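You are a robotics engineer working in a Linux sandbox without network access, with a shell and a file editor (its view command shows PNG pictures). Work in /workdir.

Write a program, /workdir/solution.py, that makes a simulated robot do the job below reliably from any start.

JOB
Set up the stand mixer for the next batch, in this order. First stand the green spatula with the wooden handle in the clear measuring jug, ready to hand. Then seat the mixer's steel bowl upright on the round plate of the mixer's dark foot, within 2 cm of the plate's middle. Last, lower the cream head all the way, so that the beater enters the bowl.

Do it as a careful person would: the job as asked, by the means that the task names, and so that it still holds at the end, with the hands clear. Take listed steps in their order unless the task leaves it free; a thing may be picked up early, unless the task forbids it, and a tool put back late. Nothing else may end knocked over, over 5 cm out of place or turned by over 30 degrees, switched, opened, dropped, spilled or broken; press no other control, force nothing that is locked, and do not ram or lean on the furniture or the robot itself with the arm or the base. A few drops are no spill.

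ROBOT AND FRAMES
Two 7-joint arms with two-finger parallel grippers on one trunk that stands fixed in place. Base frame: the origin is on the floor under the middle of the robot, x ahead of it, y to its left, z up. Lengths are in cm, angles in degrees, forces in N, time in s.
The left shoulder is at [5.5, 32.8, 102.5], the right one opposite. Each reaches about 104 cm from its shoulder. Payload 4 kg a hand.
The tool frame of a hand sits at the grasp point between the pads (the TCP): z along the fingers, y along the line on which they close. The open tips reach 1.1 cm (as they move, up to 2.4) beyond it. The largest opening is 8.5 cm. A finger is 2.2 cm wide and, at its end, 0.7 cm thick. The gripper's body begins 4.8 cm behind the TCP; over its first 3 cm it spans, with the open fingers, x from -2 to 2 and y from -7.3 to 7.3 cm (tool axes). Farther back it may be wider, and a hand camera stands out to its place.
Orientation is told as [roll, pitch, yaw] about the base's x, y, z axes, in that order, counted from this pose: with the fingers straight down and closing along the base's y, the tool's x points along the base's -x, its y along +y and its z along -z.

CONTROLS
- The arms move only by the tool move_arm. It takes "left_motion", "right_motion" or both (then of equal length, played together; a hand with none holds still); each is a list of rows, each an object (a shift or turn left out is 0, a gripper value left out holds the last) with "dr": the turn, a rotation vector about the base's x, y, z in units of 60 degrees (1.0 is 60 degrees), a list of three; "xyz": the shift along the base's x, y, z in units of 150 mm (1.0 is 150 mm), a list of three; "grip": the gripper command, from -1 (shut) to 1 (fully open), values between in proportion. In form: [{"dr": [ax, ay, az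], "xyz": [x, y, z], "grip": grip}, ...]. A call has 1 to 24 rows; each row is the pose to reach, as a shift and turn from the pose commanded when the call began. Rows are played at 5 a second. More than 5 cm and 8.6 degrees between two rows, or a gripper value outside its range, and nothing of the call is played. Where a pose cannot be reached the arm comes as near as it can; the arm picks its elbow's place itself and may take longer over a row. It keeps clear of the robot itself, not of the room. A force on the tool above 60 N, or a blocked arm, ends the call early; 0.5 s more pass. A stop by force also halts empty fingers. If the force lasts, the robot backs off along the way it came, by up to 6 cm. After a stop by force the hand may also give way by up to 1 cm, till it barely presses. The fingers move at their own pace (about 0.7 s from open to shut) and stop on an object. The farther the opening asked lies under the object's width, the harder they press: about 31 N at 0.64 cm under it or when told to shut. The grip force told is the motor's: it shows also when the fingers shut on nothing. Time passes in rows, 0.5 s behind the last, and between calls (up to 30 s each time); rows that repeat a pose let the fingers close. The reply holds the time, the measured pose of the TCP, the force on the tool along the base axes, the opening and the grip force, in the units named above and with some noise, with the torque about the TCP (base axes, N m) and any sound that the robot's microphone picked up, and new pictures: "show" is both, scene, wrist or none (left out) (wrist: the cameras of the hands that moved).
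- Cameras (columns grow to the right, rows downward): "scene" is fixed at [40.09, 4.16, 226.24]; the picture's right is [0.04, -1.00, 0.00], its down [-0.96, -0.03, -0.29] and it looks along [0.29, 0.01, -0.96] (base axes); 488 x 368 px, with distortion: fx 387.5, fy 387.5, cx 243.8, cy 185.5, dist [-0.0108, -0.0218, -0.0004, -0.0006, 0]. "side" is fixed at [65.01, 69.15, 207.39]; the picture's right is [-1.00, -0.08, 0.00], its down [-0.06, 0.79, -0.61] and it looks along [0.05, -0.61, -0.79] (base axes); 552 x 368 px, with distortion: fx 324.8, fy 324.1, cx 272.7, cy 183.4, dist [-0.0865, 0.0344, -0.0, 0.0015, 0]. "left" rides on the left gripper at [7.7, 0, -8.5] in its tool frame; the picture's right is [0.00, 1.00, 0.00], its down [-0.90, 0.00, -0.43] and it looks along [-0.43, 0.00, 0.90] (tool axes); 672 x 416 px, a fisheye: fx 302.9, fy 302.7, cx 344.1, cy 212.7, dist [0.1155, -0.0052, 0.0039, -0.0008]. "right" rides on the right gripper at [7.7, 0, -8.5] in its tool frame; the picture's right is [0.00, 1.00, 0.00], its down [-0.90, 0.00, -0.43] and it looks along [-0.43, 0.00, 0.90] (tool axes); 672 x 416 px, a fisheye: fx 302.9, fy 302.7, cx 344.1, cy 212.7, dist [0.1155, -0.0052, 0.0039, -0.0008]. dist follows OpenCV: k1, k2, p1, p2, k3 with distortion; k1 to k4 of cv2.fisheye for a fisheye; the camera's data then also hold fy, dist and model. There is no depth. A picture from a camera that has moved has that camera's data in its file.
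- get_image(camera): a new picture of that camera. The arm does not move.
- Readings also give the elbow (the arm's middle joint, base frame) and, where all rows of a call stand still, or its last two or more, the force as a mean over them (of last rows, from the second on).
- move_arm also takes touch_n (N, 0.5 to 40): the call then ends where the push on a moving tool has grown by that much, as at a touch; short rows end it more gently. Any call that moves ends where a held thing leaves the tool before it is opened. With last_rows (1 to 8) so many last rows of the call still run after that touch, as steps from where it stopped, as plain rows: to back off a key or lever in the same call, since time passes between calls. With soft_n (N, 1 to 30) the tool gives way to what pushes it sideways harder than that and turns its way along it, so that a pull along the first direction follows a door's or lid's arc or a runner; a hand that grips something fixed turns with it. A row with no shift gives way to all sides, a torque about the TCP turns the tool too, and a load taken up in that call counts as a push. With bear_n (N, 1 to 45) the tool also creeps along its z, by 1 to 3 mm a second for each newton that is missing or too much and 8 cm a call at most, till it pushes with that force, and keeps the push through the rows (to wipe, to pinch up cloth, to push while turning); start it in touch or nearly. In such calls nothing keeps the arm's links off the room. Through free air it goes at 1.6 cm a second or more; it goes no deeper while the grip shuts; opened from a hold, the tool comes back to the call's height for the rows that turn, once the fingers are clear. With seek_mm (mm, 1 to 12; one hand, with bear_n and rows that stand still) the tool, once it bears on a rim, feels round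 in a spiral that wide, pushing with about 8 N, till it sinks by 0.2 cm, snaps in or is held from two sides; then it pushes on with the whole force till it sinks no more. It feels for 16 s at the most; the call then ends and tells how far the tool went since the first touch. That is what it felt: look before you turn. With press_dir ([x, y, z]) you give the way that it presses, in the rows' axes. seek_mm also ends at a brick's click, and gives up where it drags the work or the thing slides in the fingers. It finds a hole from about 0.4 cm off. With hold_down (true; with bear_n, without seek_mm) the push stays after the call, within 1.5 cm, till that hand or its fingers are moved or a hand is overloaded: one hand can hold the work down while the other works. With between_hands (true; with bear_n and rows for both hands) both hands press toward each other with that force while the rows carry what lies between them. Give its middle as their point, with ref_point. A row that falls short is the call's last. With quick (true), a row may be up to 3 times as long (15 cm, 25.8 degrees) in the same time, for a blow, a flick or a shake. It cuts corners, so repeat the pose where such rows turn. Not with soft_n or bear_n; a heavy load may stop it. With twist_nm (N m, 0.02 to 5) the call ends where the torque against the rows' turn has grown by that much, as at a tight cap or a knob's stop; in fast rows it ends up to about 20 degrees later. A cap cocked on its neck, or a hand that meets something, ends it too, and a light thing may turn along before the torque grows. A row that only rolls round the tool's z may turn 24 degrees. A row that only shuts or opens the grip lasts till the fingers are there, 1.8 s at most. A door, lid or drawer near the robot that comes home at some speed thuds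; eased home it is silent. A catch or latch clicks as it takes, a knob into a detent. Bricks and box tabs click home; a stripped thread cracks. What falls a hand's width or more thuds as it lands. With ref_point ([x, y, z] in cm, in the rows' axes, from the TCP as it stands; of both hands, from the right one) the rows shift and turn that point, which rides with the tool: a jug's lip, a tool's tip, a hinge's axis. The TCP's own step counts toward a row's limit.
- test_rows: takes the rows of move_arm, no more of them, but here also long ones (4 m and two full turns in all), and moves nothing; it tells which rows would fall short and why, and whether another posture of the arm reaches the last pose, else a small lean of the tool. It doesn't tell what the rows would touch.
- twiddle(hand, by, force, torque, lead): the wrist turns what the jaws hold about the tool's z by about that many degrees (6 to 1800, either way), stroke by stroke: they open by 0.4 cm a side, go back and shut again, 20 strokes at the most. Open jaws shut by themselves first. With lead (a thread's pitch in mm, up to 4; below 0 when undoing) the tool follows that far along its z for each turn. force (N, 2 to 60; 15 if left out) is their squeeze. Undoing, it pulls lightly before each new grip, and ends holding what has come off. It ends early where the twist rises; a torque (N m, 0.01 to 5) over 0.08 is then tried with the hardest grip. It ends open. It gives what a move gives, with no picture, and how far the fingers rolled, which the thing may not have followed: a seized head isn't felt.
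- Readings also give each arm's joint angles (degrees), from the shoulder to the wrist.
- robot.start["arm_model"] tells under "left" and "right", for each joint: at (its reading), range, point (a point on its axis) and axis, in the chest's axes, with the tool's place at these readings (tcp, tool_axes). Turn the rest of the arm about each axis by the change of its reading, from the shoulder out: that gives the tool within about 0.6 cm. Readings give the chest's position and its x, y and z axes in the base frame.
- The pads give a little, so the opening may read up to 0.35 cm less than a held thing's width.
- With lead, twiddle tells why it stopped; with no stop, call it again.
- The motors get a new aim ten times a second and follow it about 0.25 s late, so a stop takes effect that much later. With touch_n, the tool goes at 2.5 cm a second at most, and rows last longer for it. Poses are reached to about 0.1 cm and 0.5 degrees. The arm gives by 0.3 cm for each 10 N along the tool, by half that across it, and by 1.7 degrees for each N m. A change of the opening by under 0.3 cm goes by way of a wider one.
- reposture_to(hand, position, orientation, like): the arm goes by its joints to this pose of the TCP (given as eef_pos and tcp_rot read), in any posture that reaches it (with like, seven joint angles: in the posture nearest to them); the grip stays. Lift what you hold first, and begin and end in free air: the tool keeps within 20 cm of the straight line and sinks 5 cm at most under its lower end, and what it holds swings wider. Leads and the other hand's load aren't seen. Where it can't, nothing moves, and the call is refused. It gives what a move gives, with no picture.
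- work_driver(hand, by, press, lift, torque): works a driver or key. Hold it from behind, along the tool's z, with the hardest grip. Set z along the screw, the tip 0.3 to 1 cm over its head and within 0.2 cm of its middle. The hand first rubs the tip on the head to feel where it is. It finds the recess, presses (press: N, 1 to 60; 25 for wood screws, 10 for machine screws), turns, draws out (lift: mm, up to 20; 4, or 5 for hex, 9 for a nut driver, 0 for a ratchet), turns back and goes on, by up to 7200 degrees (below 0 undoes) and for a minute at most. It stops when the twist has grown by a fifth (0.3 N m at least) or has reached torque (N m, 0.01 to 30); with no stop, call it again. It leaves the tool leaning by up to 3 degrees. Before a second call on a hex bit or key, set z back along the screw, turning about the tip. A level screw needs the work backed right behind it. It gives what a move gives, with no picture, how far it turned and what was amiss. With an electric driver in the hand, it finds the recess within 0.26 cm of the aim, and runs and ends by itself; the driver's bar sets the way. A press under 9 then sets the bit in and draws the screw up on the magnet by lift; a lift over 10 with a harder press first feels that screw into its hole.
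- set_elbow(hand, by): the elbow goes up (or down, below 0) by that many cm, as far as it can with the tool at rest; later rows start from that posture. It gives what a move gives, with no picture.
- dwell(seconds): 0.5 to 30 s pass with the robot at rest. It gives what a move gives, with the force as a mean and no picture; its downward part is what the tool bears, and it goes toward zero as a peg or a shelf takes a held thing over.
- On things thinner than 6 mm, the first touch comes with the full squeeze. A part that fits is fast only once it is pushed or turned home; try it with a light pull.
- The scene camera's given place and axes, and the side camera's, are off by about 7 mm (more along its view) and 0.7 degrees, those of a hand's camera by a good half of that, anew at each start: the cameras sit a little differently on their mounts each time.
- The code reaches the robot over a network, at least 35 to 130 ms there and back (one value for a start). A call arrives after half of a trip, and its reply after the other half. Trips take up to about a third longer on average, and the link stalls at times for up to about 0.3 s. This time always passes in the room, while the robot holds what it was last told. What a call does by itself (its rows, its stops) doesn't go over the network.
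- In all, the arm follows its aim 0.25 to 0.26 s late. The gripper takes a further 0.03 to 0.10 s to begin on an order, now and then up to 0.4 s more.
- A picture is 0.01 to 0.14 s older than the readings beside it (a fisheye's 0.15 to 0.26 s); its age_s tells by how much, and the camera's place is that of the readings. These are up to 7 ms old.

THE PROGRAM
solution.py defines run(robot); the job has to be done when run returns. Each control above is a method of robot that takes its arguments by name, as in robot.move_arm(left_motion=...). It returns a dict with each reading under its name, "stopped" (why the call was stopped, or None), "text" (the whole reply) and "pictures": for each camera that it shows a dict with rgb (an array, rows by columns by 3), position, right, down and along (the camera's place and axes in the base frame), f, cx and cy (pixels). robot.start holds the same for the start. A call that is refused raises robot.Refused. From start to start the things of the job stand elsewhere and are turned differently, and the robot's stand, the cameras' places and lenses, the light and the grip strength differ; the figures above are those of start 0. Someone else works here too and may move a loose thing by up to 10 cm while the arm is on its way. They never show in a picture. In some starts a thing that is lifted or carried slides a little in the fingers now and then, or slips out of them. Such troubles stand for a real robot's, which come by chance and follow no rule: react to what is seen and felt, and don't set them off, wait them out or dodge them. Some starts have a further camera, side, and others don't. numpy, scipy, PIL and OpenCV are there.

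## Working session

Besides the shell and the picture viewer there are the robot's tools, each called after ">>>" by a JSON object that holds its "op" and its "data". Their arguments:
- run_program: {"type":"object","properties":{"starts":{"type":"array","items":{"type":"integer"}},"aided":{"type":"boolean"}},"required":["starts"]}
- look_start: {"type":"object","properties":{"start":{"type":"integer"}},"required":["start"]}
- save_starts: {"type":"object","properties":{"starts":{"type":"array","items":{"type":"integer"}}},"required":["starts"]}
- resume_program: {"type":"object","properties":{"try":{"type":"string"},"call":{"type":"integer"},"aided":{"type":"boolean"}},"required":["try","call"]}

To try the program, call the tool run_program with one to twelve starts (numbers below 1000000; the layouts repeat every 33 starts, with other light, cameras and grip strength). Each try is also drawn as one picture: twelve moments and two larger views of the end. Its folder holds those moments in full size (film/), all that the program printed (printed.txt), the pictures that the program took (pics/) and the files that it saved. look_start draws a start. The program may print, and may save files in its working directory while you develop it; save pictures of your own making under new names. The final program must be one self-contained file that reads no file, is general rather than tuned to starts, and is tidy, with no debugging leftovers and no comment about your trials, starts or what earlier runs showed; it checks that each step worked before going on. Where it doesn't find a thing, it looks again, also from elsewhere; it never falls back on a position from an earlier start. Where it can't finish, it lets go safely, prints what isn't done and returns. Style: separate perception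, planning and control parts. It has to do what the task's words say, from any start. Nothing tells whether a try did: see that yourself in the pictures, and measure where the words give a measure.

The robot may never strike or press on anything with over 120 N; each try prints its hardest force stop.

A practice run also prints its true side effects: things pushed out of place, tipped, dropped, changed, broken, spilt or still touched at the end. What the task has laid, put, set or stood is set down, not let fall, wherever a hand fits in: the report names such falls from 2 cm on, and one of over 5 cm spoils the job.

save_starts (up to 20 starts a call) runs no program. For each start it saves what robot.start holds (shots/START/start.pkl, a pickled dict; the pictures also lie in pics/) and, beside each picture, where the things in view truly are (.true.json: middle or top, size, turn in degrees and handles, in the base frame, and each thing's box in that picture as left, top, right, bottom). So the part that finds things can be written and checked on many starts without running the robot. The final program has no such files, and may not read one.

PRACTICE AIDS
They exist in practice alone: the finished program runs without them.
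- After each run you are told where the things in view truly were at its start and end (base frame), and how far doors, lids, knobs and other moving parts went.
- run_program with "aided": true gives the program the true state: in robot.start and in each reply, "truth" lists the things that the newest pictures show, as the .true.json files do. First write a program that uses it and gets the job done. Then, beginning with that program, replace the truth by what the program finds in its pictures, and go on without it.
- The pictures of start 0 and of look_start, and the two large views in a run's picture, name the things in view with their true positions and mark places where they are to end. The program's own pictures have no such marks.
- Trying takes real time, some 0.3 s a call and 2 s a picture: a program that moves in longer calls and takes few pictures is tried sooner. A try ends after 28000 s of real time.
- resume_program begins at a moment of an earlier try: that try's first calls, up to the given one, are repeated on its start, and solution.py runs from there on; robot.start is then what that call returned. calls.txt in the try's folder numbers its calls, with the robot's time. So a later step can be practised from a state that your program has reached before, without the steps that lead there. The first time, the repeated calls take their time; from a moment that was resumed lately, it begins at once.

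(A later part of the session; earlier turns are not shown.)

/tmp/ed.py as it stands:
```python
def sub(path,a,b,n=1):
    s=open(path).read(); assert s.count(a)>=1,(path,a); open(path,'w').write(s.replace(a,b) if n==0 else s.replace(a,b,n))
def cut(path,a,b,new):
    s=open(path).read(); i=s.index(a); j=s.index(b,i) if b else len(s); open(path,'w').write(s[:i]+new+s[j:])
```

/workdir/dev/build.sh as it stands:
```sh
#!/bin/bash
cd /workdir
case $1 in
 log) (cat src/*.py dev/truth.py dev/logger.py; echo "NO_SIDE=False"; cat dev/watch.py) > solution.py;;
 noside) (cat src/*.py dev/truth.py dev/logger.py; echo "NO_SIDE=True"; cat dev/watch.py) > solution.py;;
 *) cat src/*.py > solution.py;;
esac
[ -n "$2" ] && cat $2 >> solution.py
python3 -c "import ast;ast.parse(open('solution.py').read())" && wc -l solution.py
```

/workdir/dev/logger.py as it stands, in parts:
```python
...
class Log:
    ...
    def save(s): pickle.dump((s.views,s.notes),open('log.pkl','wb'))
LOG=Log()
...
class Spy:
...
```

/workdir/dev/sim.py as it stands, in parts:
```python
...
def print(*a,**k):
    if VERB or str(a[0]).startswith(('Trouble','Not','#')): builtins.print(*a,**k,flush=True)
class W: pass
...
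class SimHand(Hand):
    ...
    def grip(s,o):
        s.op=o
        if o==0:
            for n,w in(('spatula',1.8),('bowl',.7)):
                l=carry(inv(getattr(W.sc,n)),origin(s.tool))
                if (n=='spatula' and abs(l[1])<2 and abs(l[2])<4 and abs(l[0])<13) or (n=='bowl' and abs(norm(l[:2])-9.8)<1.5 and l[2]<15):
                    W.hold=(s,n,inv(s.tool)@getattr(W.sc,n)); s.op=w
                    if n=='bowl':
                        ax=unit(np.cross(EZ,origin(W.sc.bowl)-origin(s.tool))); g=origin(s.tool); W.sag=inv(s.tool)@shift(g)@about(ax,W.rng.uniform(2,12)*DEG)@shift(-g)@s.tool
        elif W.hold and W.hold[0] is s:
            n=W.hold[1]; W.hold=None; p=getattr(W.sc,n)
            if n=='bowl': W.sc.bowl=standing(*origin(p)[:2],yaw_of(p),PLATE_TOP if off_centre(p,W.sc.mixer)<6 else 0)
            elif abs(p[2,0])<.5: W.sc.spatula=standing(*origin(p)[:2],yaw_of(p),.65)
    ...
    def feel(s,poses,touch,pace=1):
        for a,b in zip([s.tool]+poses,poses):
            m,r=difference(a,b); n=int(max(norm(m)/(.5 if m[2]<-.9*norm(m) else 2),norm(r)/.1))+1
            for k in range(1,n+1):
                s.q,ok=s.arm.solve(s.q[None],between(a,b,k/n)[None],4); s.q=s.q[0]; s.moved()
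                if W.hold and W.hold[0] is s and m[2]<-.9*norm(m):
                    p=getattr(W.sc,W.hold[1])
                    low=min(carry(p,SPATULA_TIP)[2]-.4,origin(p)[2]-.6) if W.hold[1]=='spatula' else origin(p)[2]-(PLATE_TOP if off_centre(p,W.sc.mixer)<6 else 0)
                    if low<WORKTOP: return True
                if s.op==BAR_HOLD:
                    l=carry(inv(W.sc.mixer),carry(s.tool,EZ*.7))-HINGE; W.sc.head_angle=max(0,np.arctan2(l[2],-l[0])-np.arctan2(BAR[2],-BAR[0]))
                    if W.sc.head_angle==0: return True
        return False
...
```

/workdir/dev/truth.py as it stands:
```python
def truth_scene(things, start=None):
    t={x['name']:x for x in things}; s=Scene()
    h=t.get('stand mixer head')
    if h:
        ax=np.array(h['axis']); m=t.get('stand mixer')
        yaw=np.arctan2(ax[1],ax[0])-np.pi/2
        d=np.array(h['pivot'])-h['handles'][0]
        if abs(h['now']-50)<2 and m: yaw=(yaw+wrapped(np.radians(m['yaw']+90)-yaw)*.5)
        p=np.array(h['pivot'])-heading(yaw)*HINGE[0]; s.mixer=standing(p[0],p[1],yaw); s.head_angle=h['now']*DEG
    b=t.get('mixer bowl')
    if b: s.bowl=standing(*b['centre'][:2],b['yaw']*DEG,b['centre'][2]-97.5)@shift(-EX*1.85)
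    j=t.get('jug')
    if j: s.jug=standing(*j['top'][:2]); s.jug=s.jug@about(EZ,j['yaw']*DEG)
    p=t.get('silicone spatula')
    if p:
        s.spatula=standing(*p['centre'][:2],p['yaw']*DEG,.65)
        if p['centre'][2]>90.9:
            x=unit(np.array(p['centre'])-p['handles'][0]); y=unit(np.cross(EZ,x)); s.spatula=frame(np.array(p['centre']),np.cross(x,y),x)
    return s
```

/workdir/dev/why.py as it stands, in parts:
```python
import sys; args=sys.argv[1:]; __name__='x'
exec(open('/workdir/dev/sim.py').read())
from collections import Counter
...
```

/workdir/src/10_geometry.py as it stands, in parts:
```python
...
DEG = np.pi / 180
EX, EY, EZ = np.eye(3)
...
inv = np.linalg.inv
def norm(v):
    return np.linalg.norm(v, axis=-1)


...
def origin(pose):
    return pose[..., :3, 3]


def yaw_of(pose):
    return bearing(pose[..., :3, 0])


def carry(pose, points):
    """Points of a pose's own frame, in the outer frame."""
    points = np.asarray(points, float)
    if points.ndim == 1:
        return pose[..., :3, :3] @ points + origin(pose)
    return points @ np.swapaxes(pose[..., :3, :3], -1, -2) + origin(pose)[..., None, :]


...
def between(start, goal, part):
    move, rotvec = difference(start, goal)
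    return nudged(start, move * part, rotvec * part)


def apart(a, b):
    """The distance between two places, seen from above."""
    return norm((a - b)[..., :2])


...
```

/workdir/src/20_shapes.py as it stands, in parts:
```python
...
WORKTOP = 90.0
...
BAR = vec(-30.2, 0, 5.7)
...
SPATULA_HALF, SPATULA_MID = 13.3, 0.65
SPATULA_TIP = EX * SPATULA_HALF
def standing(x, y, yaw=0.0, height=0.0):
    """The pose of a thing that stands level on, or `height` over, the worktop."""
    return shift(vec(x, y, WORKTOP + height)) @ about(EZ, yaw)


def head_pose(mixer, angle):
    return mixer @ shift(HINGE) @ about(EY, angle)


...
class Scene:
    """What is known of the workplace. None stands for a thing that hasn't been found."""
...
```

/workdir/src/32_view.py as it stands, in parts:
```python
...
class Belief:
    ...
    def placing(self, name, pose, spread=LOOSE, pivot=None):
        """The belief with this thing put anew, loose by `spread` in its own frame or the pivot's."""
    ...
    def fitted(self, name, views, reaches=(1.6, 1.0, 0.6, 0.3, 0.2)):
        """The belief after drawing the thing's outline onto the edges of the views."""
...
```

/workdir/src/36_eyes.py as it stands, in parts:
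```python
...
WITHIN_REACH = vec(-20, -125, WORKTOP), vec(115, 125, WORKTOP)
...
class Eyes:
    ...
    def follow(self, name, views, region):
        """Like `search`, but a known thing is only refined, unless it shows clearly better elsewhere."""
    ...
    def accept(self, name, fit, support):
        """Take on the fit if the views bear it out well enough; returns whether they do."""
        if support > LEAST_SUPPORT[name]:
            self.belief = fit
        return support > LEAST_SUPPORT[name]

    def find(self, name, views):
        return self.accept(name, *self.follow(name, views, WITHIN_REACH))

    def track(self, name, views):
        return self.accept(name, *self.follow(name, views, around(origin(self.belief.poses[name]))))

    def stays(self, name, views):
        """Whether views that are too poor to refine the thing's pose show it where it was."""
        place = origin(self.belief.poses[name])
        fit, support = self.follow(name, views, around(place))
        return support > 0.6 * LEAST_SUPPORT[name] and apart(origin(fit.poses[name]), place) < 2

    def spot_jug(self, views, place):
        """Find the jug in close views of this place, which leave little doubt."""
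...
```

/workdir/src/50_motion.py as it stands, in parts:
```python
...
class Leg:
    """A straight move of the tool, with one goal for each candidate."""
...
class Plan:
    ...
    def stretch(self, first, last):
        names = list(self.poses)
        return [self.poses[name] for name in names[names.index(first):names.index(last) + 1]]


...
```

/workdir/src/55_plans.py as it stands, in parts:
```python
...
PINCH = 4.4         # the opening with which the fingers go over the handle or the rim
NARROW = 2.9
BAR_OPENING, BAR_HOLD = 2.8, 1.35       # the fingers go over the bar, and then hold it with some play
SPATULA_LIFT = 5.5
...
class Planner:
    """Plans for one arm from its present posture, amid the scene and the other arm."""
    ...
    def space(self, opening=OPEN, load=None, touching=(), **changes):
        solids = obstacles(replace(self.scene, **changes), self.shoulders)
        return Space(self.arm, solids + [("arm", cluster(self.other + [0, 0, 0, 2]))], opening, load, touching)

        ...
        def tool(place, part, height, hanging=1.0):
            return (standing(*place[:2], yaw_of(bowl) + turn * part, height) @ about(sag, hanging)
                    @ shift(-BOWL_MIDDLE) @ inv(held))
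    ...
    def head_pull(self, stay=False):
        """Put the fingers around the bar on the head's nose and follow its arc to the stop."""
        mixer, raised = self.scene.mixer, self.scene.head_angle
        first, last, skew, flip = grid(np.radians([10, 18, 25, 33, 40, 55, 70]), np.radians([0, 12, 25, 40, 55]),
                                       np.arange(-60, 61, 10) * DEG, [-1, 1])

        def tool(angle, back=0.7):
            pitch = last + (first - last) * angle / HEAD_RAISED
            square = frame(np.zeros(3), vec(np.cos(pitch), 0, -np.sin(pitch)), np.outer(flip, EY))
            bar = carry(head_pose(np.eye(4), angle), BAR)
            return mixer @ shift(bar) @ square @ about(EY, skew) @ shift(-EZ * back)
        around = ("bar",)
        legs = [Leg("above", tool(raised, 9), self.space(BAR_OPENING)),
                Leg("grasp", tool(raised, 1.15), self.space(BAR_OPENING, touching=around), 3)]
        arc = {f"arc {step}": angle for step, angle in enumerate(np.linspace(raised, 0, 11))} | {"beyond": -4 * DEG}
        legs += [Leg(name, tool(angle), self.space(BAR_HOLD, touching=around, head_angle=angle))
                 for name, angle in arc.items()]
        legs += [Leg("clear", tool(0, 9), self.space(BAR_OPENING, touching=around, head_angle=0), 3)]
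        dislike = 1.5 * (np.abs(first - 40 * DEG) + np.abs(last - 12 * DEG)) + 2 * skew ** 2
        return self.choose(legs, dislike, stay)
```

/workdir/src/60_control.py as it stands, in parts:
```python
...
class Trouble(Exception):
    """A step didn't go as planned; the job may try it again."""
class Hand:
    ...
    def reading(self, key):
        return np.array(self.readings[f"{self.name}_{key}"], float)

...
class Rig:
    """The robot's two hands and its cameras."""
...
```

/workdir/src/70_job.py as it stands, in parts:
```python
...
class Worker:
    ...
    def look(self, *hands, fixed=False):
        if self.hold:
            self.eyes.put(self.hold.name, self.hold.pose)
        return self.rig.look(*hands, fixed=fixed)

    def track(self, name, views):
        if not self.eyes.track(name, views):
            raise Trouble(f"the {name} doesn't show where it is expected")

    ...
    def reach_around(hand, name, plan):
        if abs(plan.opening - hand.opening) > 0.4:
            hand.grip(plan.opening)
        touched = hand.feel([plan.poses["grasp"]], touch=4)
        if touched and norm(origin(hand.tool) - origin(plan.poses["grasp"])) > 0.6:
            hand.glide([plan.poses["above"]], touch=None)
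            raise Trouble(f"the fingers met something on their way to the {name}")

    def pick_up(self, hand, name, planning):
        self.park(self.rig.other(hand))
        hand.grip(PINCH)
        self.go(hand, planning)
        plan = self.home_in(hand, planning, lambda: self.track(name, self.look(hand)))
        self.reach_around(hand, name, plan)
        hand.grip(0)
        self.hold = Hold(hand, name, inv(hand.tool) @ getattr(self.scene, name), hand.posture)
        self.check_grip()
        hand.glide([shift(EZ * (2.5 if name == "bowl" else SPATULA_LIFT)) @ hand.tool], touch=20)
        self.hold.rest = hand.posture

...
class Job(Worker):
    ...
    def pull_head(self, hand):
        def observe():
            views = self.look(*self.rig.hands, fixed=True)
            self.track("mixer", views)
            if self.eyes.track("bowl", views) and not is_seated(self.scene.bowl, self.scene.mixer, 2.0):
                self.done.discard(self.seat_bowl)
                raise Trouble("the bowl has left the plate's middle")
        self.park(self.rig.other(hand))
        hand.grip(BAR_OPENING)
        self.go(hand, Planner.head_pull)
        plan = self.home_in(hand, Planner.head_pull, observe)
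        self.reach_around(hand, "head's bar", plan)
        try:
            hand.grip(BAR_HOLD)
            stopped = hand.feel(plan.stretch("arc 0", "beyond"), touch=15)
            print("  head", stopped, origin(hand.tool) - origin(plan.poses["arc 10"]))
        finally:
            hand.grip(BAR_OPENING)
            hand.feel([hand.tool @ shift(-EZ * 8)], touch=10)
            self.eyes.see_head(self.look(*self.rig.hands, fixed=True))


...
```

View /workdir/dev/t.png

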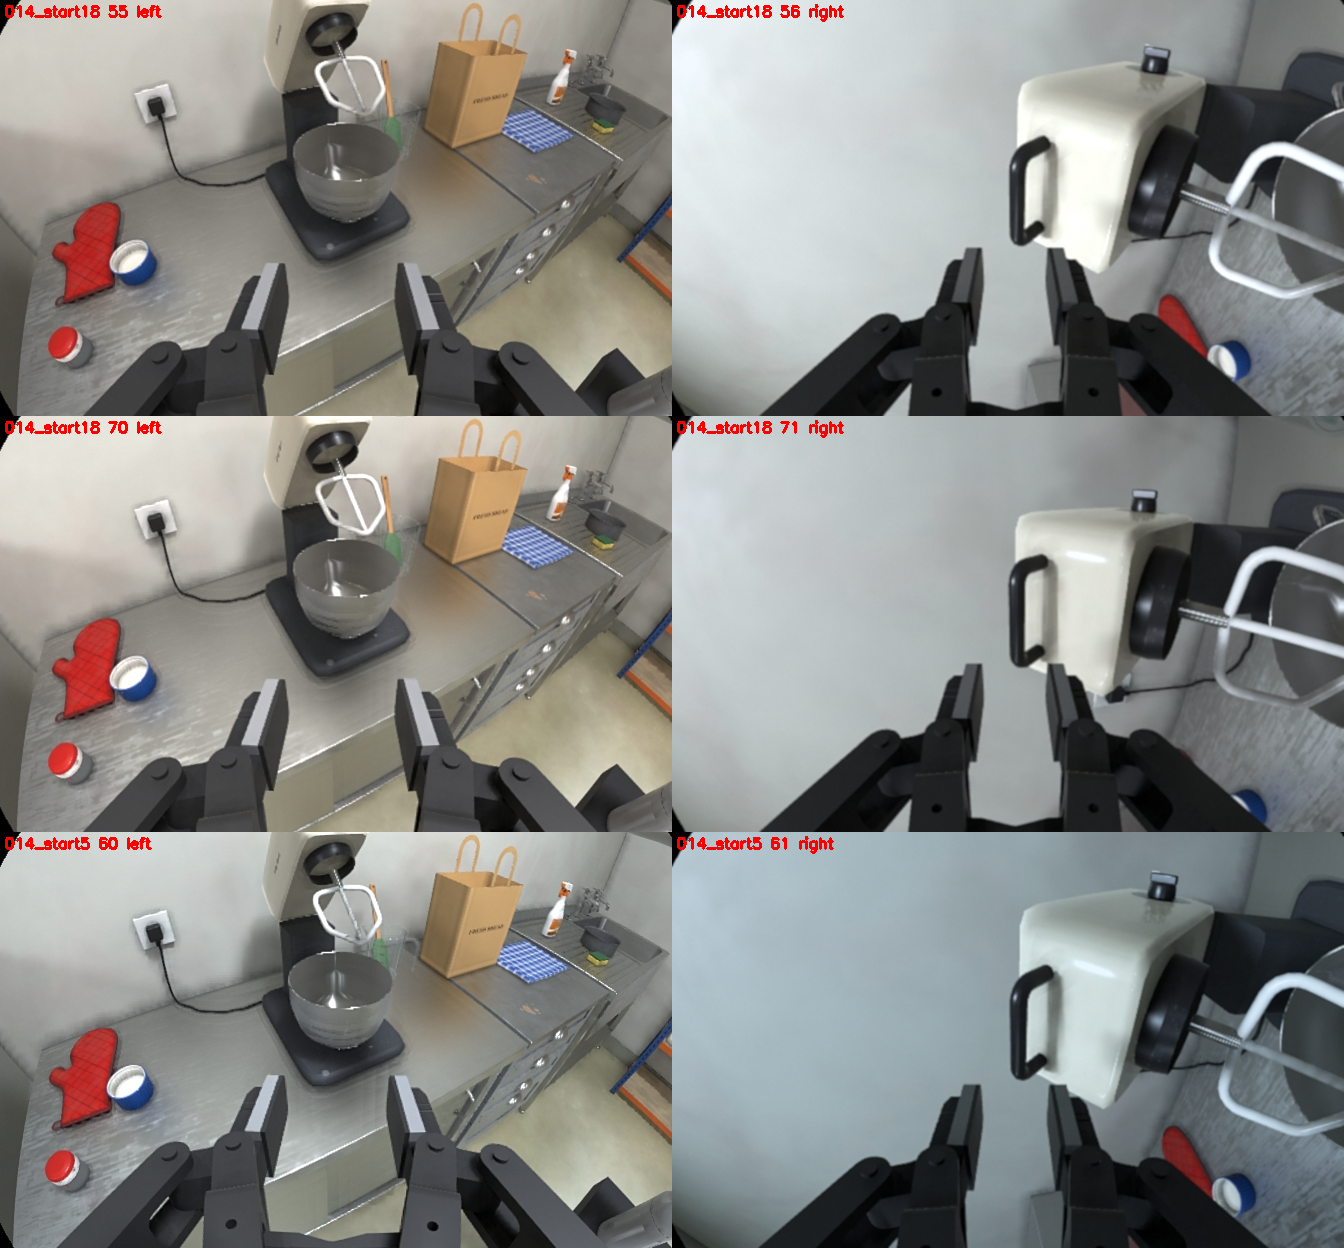

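```bash
cd /workdir; cat > dev/ex7.py <<'EOF'

def run(robot):
    spy=Spy(robot); rig=Rig(spy); hand=rig.hands[1]
    mixer=standing(77.73,.1,0)
    pl=Planner(hand.arm,hand.posture,Scene(mixer=mixer,edge=standing(48,0)),rig.shoulders,rig.hands[0].balls,[])
    plan=pl.head_pull(stay=True)
    for k in ('above','grasp','arc 0','arc 1','arc 10'): builtins.print(k,origin(plan.poses[k]),plan.poses[k][:3,2],plan.poses[k][:3,1])
    builtins.print('now',origin(hand.tool),hand.tool[:3,2],hand.opening)
    hand.feel([plan.poses['grasp']],4); hand.grip(BAR_HOLD)
    way=[plan.poses['arc 0']]+[between(plan.poses['arc 0'],plan.poses['arc 1'],t) for t in (.2,.4,.6,.8,1)]+[plan.poses['arc 2']]
    for p in way:
        hand.feel([p],15); r=spy.dwell(seconds=.5); rig.look(hand); sc=truth_scene(list(LOG.truth.values()))
        bar=carry(head_pose(sc.mixer,sc.head_angle),BAR)
        builtins.print('force',r['right_ft_force'],'open',r['right_opening'],'head %.1f'%(sc.head_angle/DEG),'bar in tool',carry(inv(hand.tool),bar),'lag',origin(hand.tool)-origin(p))
    LOG.save()
EOF
dev/build.sh noside dev/ex7.py
```

```text
2271 solution.py
```

>>> {"op": "resume_program", "data": {"try": "014_start18", "call": 134, "aided": true}}

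```text
start 18: the program ran to its end; ended at 232 s after 23 calls; force stops 0; side effects: mixer head is still touched; picture: runs/015_start18/film.png
truly, at the start (base frame, cm): silicone spatula middle [56.9, -9.7, 90.6], turned 87.0 degrees; jug top [94.5, -25.7, 90.4], turned -26.0 degrees; mixer bowl middle [67.6, 26.6, 97.5], turned 0.0 degrees; stand mixer middle [84.7, 0.0, 101.2], turned -90.0 degrees; stand mixer head middle [94.3, 0.0, 126.2], turned to 50.0 degrees (shut 0.0, open 50.0)
truly, at the end (base frame, cm): silicone spatula middle [98.8, -26.1, 102.7], turned 176.0 degrees; jug top [94.4, -25.7, 90.4], turned -26.0 degrees; mixer bowl middle [78.4, -0.8, 101.6], turned -48.0 degrees; stand mixer middle [84.7, 0.0, 101.2], turned -90.0 degrees; stand mixer head middle [92.0, 0.0, 125.2], turned to 39.2 degrees (shut 0.0, open 50.0); stand mixer beater middle [76.0, 0.0, 118.4], turned to 0.0 degrees (shut 0.0, open 180.0); stand mixer speed dial middle [97.9, -7.3, 120.7], turned to 0.0 degrees (shut 0.0, open 120.0)
truly, parts that move: stand mixer head turns from 0 (shut) to 50 (open) degrees: 50 at the start, 39.2 to 50 on the way, 39.2 at the end; stand mixer beater turns from 0 (shut) to 180 (open) degrees: 0 at the start, 0 to 0 on the way, 0 at the end; stand mixer speed dial turns from 0 (shut) to 120 (open) degrees: 0 at the start, 0 to 0 on the way, 0 at the end; right dry goods cupboard sliding door slides from 0 (shut) to 440 (open) mm: 0 at the start, 0 to 0 on the way, 0 at the end; dial turns from 0 (shut) to 355 (open) degrees: 0 at the start, 0 to 0 on the way, 0 at the end
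above [ 74.46  -1.46 141.54] [ 0.97  0.17 -0.17] [-0.17  0.   -0.98]
grasp [ 82.07  -0.1  140.2 ] [ 0.97  0.17 -0.17] [-0.17  0.   -0.98]
arc 0 [ 82.51  -0.02 140.12] [ 0.97  0.17 -0.17] [-0.17  0.   -0.98]
arc 1 [ 80.23  -0.02 138.71] [ 0.97  0.17 -0.17] [-0.18  0.   -0.98]
arc 10 [ 67.36  -0.02 119.04] [ 0.96  0.17 -0.2 ] [-0.21  0.   -0.98]
now [ 74.48  -1.47 141.54] [ 0.97  0.17 -0.17] 2.86
force [-5.9, -0.1, -8.9] open 1.57 head 50.0 bar in tool [0.17 0.05 0.92] lag [-0.27  0.02  0.09]
force [-0.3, -0.7, -0.3] open 1.32 head 50.0 bar in tool [-0.06 -0.04  0.93] lag [ 0.2  -0.2   0.27]
force [2.1, -1.3, 4.2] open 1.44 head 49.3 bar in tool [-0.01 -0.32  1.14] lag [ 0.08 -0.18  0.14]
force [3.1, -2.0, 4.9] open 1.47 head 48.3 bar in tool [ 0.04 -0.33  1.19] lag [ 0.01 -0.14  0.15]
force [1.3, -3.1, 6.3] open 1.49 head 47.3 bar in tool [ 0.12 -0.35  1.27] lag [-0.09 -0.08  0.15]
force [-0.8, -1.9, 7.0] open 1.51 head 46.5 bar in tool [ 0.12 -0.41  1.27] lag [-0.01 -0.08  0.14]
force [-1.6, 0.9, 3.6] open 1.43 head 39.2 bar in tool [ 0.44 -0.25  0.47] lag [-0.26  0.37 -0.54]
```

```bash
cd /workdir; cat > dev/ex7.py <<'EOF'

def run(robot):
    spy=Spy(robot); rig=Rig(spy); hand=rig.hands[1]
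    mixer=standing(77.73,.1,0)
    pl=Planner(hand.arm,hand.posture,Scene(mixer=mixer,edge=standing(48,0)),rig.shoulders,rig.hands[0].balls,[])
    plan=pl.head_pull(stay=True)
    builtins.print(np.degrees(plan.postures[::2]).round(0))
    hand.feel([plan.poses['grasp']],4); hand.grip(HOLD)
    for way in (plan.stretch('arc 0','arc 1'),plan.stretch('arc 2','arc 3'),plan.stretch('arc 4','arc 6'),plan.stretch('arc 7','beyond')):
        t=hand.feel(way,15); f=hand.reading('ft_force'); rig.look(hand); sc=truth_scene(list(LOG.truth.values()))
        bar=carry(head_pose(sc.mixer,sc.head_angle),BAR)
        builtins.print(t,'force',f,'open',hand.opening,'head %.1f'%(sc.head_angle/DEG),'bar in tool',carry(inv(hand.tool),bar),'lag',origin(hand.tool)-origin(way[-1]),np.degrees(hand.posture).round(0))
    LOG.save()
HOLD=1.35
EOF
dev/build.sh noside dev/ex7.py
```

```text
2270 solution.py
```

>>> {"op": "resume_program", "data": {"try": "014_start18", "call": 134, "aided": true}}

```text
start 18: the program ran to its end; ended at 231 s after 10 calls; force stops 0; side effects: none; picture: runs/016_start18/film.png
truly, at the start (base frame, cm): silicone spatula middle [56.9, -9.7, 90.6], turned 87.0 degrees; jug top [94.5, -25.7, 90.4], turned -26.0 degrees; mixer bowl middle [67.6, 26.6, 97.5], turned 0.0 degrees; stand mixer middle [84.7, 0.0, 101.2], turned -90.0 degrees; stand mixer head middle [94.3, 0.0, 126.2], turned to 50.0 degrees (shut 0.0, open 50.0)
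truly, at the end (base frame, cm): silicone spatula middle [98.8, -26.1, 102.7], turned 176.0 degrees; jug top [94.4, -25.7, 90.4], turned -26.0 degrees; mixer bowl middle [78.4, -0.8, 101.6], turned -48.0 degrees; stand mixer middle [84.7, 0.0, 101.2], turned -90.0 degrees; stand mixer head middle [93.9, 0.0, 126.0], turned to 48.1 degrees (shut 0.0, open 50.0); stand mixer beater middle [77.0, 0.0, 121.7], turned to 0.0 degrees (shut 0.0, open 180.0); stand mixer speed dial middle [99.0, -7.3, 120.7], turned to 0.0 degrees (shut 0.0, open 120.0); measuring jug middle [95.7, -26.4, 97.2], turned -26.0 degrees
truly, parts that move: stand mixer head turns from 0 (shut) to 50 (open) degrees: 50 at the start, 48.1 to 50 on the way, 48.1 at the end; stand mixer beater turns from 0 (shut) to 180 (open) degrees: 0 at the start, 0 to 0 on the way, 0 at the end; stand mixer speed dial turns from 0 (shut) to 120 (open) degrees: 0 at the start, 0 to 0 on the way, 0 at the end
[[ 11.  27. -44.  58. -99. -44.  26.]
 [ 11.  27. -44.  58. -99. -44.  27.]
 [ 11.  27. -45.  58. -99. -44.  27.]
 [ 14.  34. -44.  47. -99. -43.  33.]
 [ 16.  39. -45.  40. -99. -44.  38.]
 [ 13.  32. -41.  57. -94. -41.  22.]
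 [ 13.  27. -39.  71. -87. -39.   7.]
 [ 14.  24. -37.  83. -79. -40.  -7.]
 [ 15.  23. -36.  92. -70. -43. -20.]
 [ 16.  25. -36. 100. -61. -47. -32.]
 [ 16.  23. -37. 105. -61. -50. -35.]
 [ 16.  15. -39. 109. -67. -50. -33.]]
False force [ 2.5 -0.2  4.9] open 1.49 head 48.7 bar in tool [ 0.2  -0.43  2.4 ] lag [-0.12 -0.19  0.91] [ 14.  35. -43.  49. -97. -42.  30.]
False force [ 1.3  0.  -0.9] open 1.33 head 48.1 bar in tool [ 0.83 -6.03  4.82] lag [ 0.22 -0.02 -0.8 ] [ 12.  29. -40.  65. -91. -40.  14.]
False force [-0.7  0.4 -0.7] open 1.33 head 48.1 bar in tool [  1.78 -12.36   8.73] lag [0.07 0.26 0.01] [ 14.  24. -37.  83. -78. -40.  -8.]
False force [ 0.1 -0.3 -0.3] open 1.33 head 48.1 bar in tool [  1.49 -25.36   9.98] lag [-0.12 -0.23  0.01] [ 15.  27. -37. 102. -59. -49. -34.]
```

```bash
cd /workdir; sed -i 's/^HOLD=.*/HOLD=0.7/; /plan.postures/d' dev/ex7.py; sed -i "s/^        bar=carry/        builtins.print('  at once',f,origin(hand.tool)-origin(way[-1]),hand.reading('grasp_force'),hand.reading('torque')); hand.readings.update(spy.dwell(seconds=1.5)); f=hand.reading('ft_force')\n        bar=carry/" dev/ex7.py; dev/build.sh noside dev/ex7.py
```

```text
2270 solution.py
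```

>>> {"op": "resume_program", "data": {"try": "014_start18", "call": 134, "aided": true}}

```text
start 18: the program ran to its end; ended at 241 s after 14 calls; force stops 0; side effects: mixer head is still touched; picture: runs/017_start18/film.png
truly, at the start (base frame, cm): silicone spatula middle [56.9, -9.7, 90.6], turned 87.0 degrees; jug top [94.5, -25.7, 90.4], turned -26.0 degrees; mixer bowl middle [67.6, 26.6, 97.5], turned 0.0 degrees; stand mixer middle [84.7, 0.0, 101.2], turned -90.0 degrees; stand mixer head middle [94.3, 0.0, 126.2], turned to 50.0 degrees (shut 0.0, open 50.0)
truly, at the end (base frame, cm): silicone spatula middle [98.8, -26.1, 102.7], turned 176.0 degrees; jug top [94.4, -25.7, 90.4], turned -26.0 degrees; mixer bowl middle [78.4, -0.8, 101.6], turned -48.0 degrees; stand mixer middle [84.7, 0.0, 101.2], turned -90.0 degrees; stand mixer head middle [85.8, 0.0, 118.6], turned to -0.0 degrees (shut 0.0, open 50.0); stand mixer beater middle [77.7, 0.0, 103.1], turned to 0.0 degrees (shut 0.0, open 180.0); stand mixer speed dial middle [93.2, -7.3, 118.8], turned to 0.0 degrees (shut 0.0, open 120.0); measuring jug middle [95.7, -26.4, 97.2], turned -26.0 degrees
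truly, parts that move: stand mixer head turns from 0 (shut) to 50 (open) degrees: 50 at the start, -0 to 50 on the way, -0 at the end; stand mixer beater turns from 0 (shut) to 180 (open) degrees: 0 at the start, 0 to 0 on the way, 0 at the end; stand mixer speed dial turns from 0 (shut) to 120 (open) degrees: 0 at the start, 0 to 0 on the way, 0 at the end
  at once [7.1 2.8 0.1] [ 0.27 -0.13  0.62] 9.2 [0.22 0.02 0.04]
False force [ 7.6  2.5 -0.8] open 1.13 head 47.4 bar in tool [ 0.11 -0.24  1.48] lag [ 0.23 -0.13  0.59] [ 14.  35. -43.  49. -97. -42.  30.]
  at once [-0.6  0.2  4.4] [-0.32 -0.14  0.53] 9.5 [ 0.27 -0.06  0.09]
False force [-1.8 -0.2  2.3] open 1.13 head 36.4 bar in tool [ 0.1  -0.24  1.57] lag [-0.39 -0.15  0.43] [ 13.  28. -40.  65. -91. -40.  14.]
  at once [-7.3 -3.2  5.1] [-0.15  0.07  0.32] 9.6 [ 0.21 -0.03 -0.06]
False force [-6.8 -3.4  5. ] open 1.09 head 20.8 bar in tool [ 0.23 -0.16  0.99] lag [-0.15  0.08  0.27] [ 14.  24. -37.  82. -79. -41.  -7.]
  at once [ 0.  -0.5  0.7] [0.42 0.12 2.02] 9.0 [-0.06  0.04  0.02]
True force [-0.6 -0.7 -0.1] open 1.09 head -0.0 bar in tool [ 0.2  -0.07  0.52] lag [0.42 0.12 2.02] [ 15.  26. -37. 100. -59. -48. -33.]
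```

```bash
cd /workdir; sed -i 's/^HOLD=.*/HOLD=0.0/' dev/ex7.py; dev/build.sh noside dev/ex7.py
```

```text
2270 solution.py
```

>>> {"op": "resume_program", "data": {"try": "014_start18", "call": 134, "aided": true}}

```text
start 18: the program ran to its end; ended at 240 s after 14 calls; force stops 0; side effects: mixer head is still touched; picture: runs/018_start18/film.png
truly, at the start (base frame, cm): silicone spatula middle [56.9, -9.7, 90.6], turned 87.0 degrees; jug top [94.5, -25.7, 90.4], turned -26.0 degrees; mixer bowl middle [67.6, 26.6, 97.5], turned 0.0 degrees; stand mixer middle [84.7, 0.0, 101.2], turned -90.0 degrees; stand mixer head middle [94.3, 0.0, 126.2], turned to 50.0 degrees (shut 0.0, open 50.0)
truly, at the end (base frame, cm): silicone spatula middle [98.8, -26.1, 102.7], turned 176.0 degrees; jug top [94.4, -25.7, 90.4], turned -26.0 degrees; mixer bowl middle [78.4, -0.8, 101.6], turned -48.0 degrees; stand mixer middle [84.7, 0.0, 101.2], turned -90.0 degrees; stand mixer head middle [85.8, 0.0, 118.6], turned to -0.0 degrees (shut 0.0, open 50.0); stand mixer beater middle [77.7, 0.0, 103.1], turned to 0.0 degrees (shut 0.0, open 180.0); stand mixer speed dial middle [93.2, -7.3, 118.8], turned to 0.0 degrees (shut 0.0, open 120.0); measuring jug middle [95.7, -26.4, 97.2], turned -26.0 degrees
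truly, parts that move: stand mixer head turns from 0 (shut) to 50 (open) degrees: 50 at the start, -0 to 50 on the way, -0 at the end; stand mixer beater turns from 0 (shut) to 180 (open) degrees: 0 at the start, 0 to 0 on the way, 0 at the end; stand mixer speed dial turns from 0 (shut) to 120 (open) degrees: 0 at the start, 0 to 0 on the way, 0 at the end
  at once [8.1 3.4 0.8] [ 0.32 -0.04  0.35] 20.0 [ 0.46 -0.04  0.06]
False force [6.1 3.5 0. ] open 1.11 head 46.6 bar in tool [ 0.13 -0.2   1.06] lag [ 0.28 -0.04  0.33] [ 14.  35. -43.  49. -97. -42.  30.]
  at once [4.9 3.8 0.9] [-0.06 -0.02  0.3 ] 19.9 [ 0.45 -0.08  0.12]
False force [ 3.3  1.9 -0.1] open 1.06 head 36.1 bar in tool [ 0.16 -0.23  1.15] lag [-0.11 -0.02  0.26] [ 13.  29. -40.  65. -90. -40.  14.]
  at once [-3.6 -0.6  1.6] [-0.24 -0.02  0.18] 20.1 [ 0.42 -0.09  0.07]
False force [-4.  -0.8  2.4] open 1.06 head 20.5 bar in tool [ 0.14 -0.15  1.04] lag [-0.27 -0.02  0.15] [ 14.  24. -37.  82. -80. -41.  -6.]
  at once [-2.3  1.6  0.7] [ 0.18 -0.04  2.09] 20.0 [0.12 0.06 0.05]
True force [-3.1  2.7  1.2] open 1.06 head -0.0 bar in tool [ 0.08 -0.06  0.78] lag [ 0.19 -0.04  2.09] [ 14.  25. -37. 100. -62. -47. -30.]
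```

```bash
cd /workdir; python3 - <<'EOF'
exec(open('/tmp/ed.py').read())
P='src/55_plans.py'; J='src/70_job.py'; E='src/36_eyes.py'
cut(P,'BAR_OPENING, BAR_HOLD','SPATULA_LIFT','')
sub(P,'NARROW = 2.9\n','NARROW = 2.8        # the same in a tight spot, and for the bar on the head\n')
sub(P,'def tool(angle, back=0.7):','def tool(angle, back=1.0):')
cut(P,'        legs = [Leg("above", tool(raised, 9)','        dislike = 1.5','''        arc = {f"arc {step}": angle for step, angle in enumerate(np.linspace(raised, 0, 11)[1:])} | {"beyond": -4 * DEG}
        legs = [Leg("above", tool(raised, 9), self.space(NARROW)),
                Leg("grasp", tool(raised), self.space(NARROW, touching=around), 3),
                *(Leg(name, tool(angle), self.space(1.1, touching=around, head_angle=angle)) for name, angle in arc.items()),
                Leg("clear", tool(0, 9), self.space(NARROW, touching=around, head_angle=0), 3)]
''')
sub(P,'Put the fingers around the bar','Grip the bar')
sub(J,'BAR_OPENING','NARROW',0)
sub(J,'''            hand.grip(BAR_HOLD)
''','''            hand.grip(0)
            if not 0.6 < hand.opening < 1.8:
                raise Trouble("the head's bar isn't in the fingers")
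''')
sub(J,'"arc 10"','"arc 9"')
sub(J,'''        self.reach_around(hand, name, plan)
        hand.grip(0)
''','''        place = origin(getattr(self.scene, name))
        self.reach_around(hand, name, plan)
        if not self.eyes.track(name, self.look(hand)) or apart(origin(getattr(self.scene, name)), place) > 1:
            hand.feel([plan.poses["above"]], touch=5)
            raise Trouble(f"the {name} is no longer where it was")
        hand.grip(0)
''')
sub(E,'''    def find(self, name, views):
        return self.accept(name, *self.follow(name, views, WITHIN_REACH))
''','''    def find(self, name, views):
        found = self.accept(name, *self.follow(name, views, WITHIN_REACH))
        if found and name == "spatula":
            self.settle_spatula(views)
        return found

    def settle_spatula(self, views):
        """Pictures tell heights poorly, so a spatula that seems to lie nearly flat is taken to do so."""
        spatula = self.belief.poses["spatula"]
        if carry(spatula, np.outer([-1, 1], SPATULA_TIP))[:, 2].max() < WORKTOP + SPATULA_MID + 1.3:
            flat = standing(*origin(spatula)[:2], yaw_of(spatula), SPATULA_MID)
            self.belief = self.belief.placing("spatula", flat).fitted("spatula", views)
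''')
S='dev/sim.py'
sub(S,'s.op==BAR_HOLD','s.op==1.1')
sub(S,'carry(s.tool,EZ*.7)','carry(s.tool,EZ*1.)')
sub(S,'''        if o==0:
''','''        if o==0:
            if norm(carry(head_pose(W.sc.mixer,W.sc.head_angle),BAR)-origin(s.tool))<1.6: s.op=1.1
''')
EOF
V=1 OMP_NUM_THREADS=1 python3 dev/sim.py sm 108 | head -20; cat dev/why.py | head -40
```

```text
# seed 108 spatula bowl   home 9.90 [-0.06 -0.11 -0.  ] [ 0. -0. -0.]
  home 9.89 [ 0.05 -0.01 -0.  ] [ 0. -0.  0.]
  SLIP spatula [ 88.96 -28.39 121.85] [ 86.83 -21.46  90.65] 54.80191952830762
Trouble: slipped.
  home 22.38 [0.06 0.05 0.  ] [ 0. -0. -0.]
  home 22.29 [-0.01 -0.15  0.  ] [ 0.  0. -0.]
  home 1.07 [0. 0. 0.] [-0.  0. -0.]
  home 1.07 [-0.  0.  0.] [-0. -0. -0.]
  tip [ 0.   -0.   -0.52]
  MOVE bowl [66.88 40.48 90.  ]
  home 4.57 [6.59 2.14 0.  ] [-0.    0.    7.75]
  home 3.89 [0.07 0.05 0.  ] [0. 0. 0.]
  seat True [-0.  0. -0.]
  home 4.12 [ 0.08 -0.    0.  ] [-0.  0.  0.]
  home 4.13 [ 0.01 -0.09  0.  ] [0. 0. 0.]
  head True [ 0. -0.  0.]
Done: the spatula stands in the jug, the bowl is on the plate and the head is down.
#  hops 93 15s
import sys; args=sys.argv[1:]; __name__='x'
exec(open('/workdir/dev/sim.py').read())
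from collections import Counter
LAST=[]
_bp=best_plan
def best_plan(posture,legs,dislike,stay,dead):
    r=_bp(posture,legs,dislike,stay,dead); LAST.append((posture,legs,dislike,stay,r)); return r
def explain(posture,legs,dislike,stay,r):
    arm=legs[0].space.arm; n=len(dislike)
    ok=np.logical_and.reduce([arm.reaches(l.goal) for l in legs]); pick=np.flatnonzero(ok)
    if stay:
        here=np.repeat(arm.forward(posture[None])[0],n,0); legs=[Leg('here',here,Space(arm,[])),replace(legs[0],steps=4)]+legs[1:]
    builtins.print('   ',arm.hand,[l.name for l in legs][-3:],'stay' if stay else '', 'n',n,'reach',len(pick),'plan',r and round(r.cost,1),end=' ')
    if not len(pick): builtins.print(); return
    pick=pick[:1500]; worst={}
    for si,(tool,space) in enumerate(stations(legs,pick)):
        for s in space.solids:
            g=replace(space,solids=[s]).hand_gaps(tool,pick)
            for k,part in enumerate(('pad','load','hand')): worst[s[0],part,si]=np.minimum(worst.get((s[0],part,si),99),g[:,k])
    keys=list(worst); M=np.array([worst[k] for k in keys]); best=np.argsort(-M.min(0))
    builtins.print('free',(M.min(0)>0).sum(),'best',[(pick[b].item(),round(M[:,b].min().item(),1),keys[M[:,b].argmin()]) for b in best[:3]])
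    good=pick[M.min(0)>0][:60]
    if len(good) and not r:
        q=arm.seeds(legs[0].goal[good],10) if not stay else np.tile(posture,(len(good),1,1)); g=np.repeat(good,q.shape[1]); q,arr=arm.solve(q.reshape(-1,7),legs[0].goal[g],14); why=Counter(); alive=arr.copy(); why['noik']=int((~arr).sum())
        for i,(tool,space) in enumerate(stations(legs,g)):
            q,arr=arm.solve(q,tool,3); pts=arm.forward(q)[1]; why['ik',i]+=int((alive&~arr).sum()); alive&=arr
            for s in space.solids:
                bad=replace(space,solids=[s]).link_gap(pts)<=0; why[s[0]]+=int((alive&bad).sum()); alive&=~bad
        builtins.print('        ',+why,'alive',alive.sum())
for seed in map(int,args[1:]):
    mode=args[0]
    s=seed%100; robot=R(); robot.start=start_of(s); W.sc=truth_scene(things_of(s)); W.sc.edge,W.sc.bag=room(s)
    W.rng=np.random.default_rng(seed); W.hold=None; W.steps=W.hops=0; W.sag=None
    W.slip=W.rng.choice(['spatula','spatula','bowl']) if 's' in mode else None; W.mover=W.rng.choice(['spatula','jug','bowl']) if 'm' in mode else None
    job=Job(robot)
    for k in range(5):
        LAST.clear()
        try: job.carry_on(); builtins.print(seed,'ok'); break
        except Trouble as t:
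            if 'slipped' in str(t): continue
```

```bash
cd /workdir; ls; ls src dev; wc -l src/*.py; cat dev/build.sh; cat /tmp/ed.py
```

```text
data
dev
pics
runs
shots
solution.py
src
start0
dev:
aided.py
b1.py
b2.py
b3.py
bag.py
base.py
build.sh
cal.py
cam.py
crop.py
det.sh
ex1.py
ex2.py
ex3.py
ex4.py
ex5.py
ex6.py
ex7.py
f1.py
g1.py
g2.py
g3.py
g4.py
h1.py
h2.py
h3.py
h4.py
h5.py
h6.py
h7.py
h8.py
handle_set.pkl
j1.py
j2.py
j3.py
j4.py
j5.py
j6.py
j7.py
j8.py
jug_set.pkl
k1.py
k2.py
kin0.py
lib.py
logger.py
logs.py
m0.png
m1.png
m2.png
m3.png
m_scene.png
m_side.png
mont.py
mv.py
o1.py
p1.py
q1.py
q2.py
replay.py
res.py
room.py
show.py
sim.py
simall.sh
summ.py
t.png
t2.png
t3.png
tile.py
truth.py
v1.py
v2.py
vis.py
watch.py
why.py

src:
10_geometry.py
20_shapes.py
30_models.py
32_view.py
34_search.py
36_eyes.py
40_kinematics.py
50_motion.py
55_plans.py
60_control.py
70_job.py
   126 src/10_geometry.py
    61 src/20_shapes.py
   112 src/30_models.py
   268 src/32_view.py
   251 src/34_search.py
   145 src/36_eyes.py
   253 src/40_kinematics.py
   147 src/50_motion.py
   245 src/55_plans.py
   120 src/60_control.py
   436 src/70_job.py
  2164 total
#!/bin/bash
cd /workdir
case $1 in
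 log) (cat src/*.py dev/truth.py dev/logger.py; echo "NO_SIDE=False"; cat dev/watch.py) > solution.py;;
 noside) (cat src/*.py dev/truth.py dev/logger.py; echo "NO_SIDE=True"; cat dev/watch.py) > solution.py;;
 *) cat src/*.py > solution.py;;
esac
[ -n "$2" ] && cat $2 >> solution.py
python3 -c "import ast;ast.parse(open('solution.py').read())" && wc -l solution.py
def sub(path,a,b,n=1):
    s=open(path).read(); assert s.count(a)>=1,(path,a); open(path,'w').write(s.replace(a,b) if n==0 else s.replace(a,b,n))
def cut(path,a,b,new):
    s=open(path).read(); i=s.index(a); j=s.index(b,i) if b else len(s); open(path,'w').write(s[:i]+new+s[j:])
```

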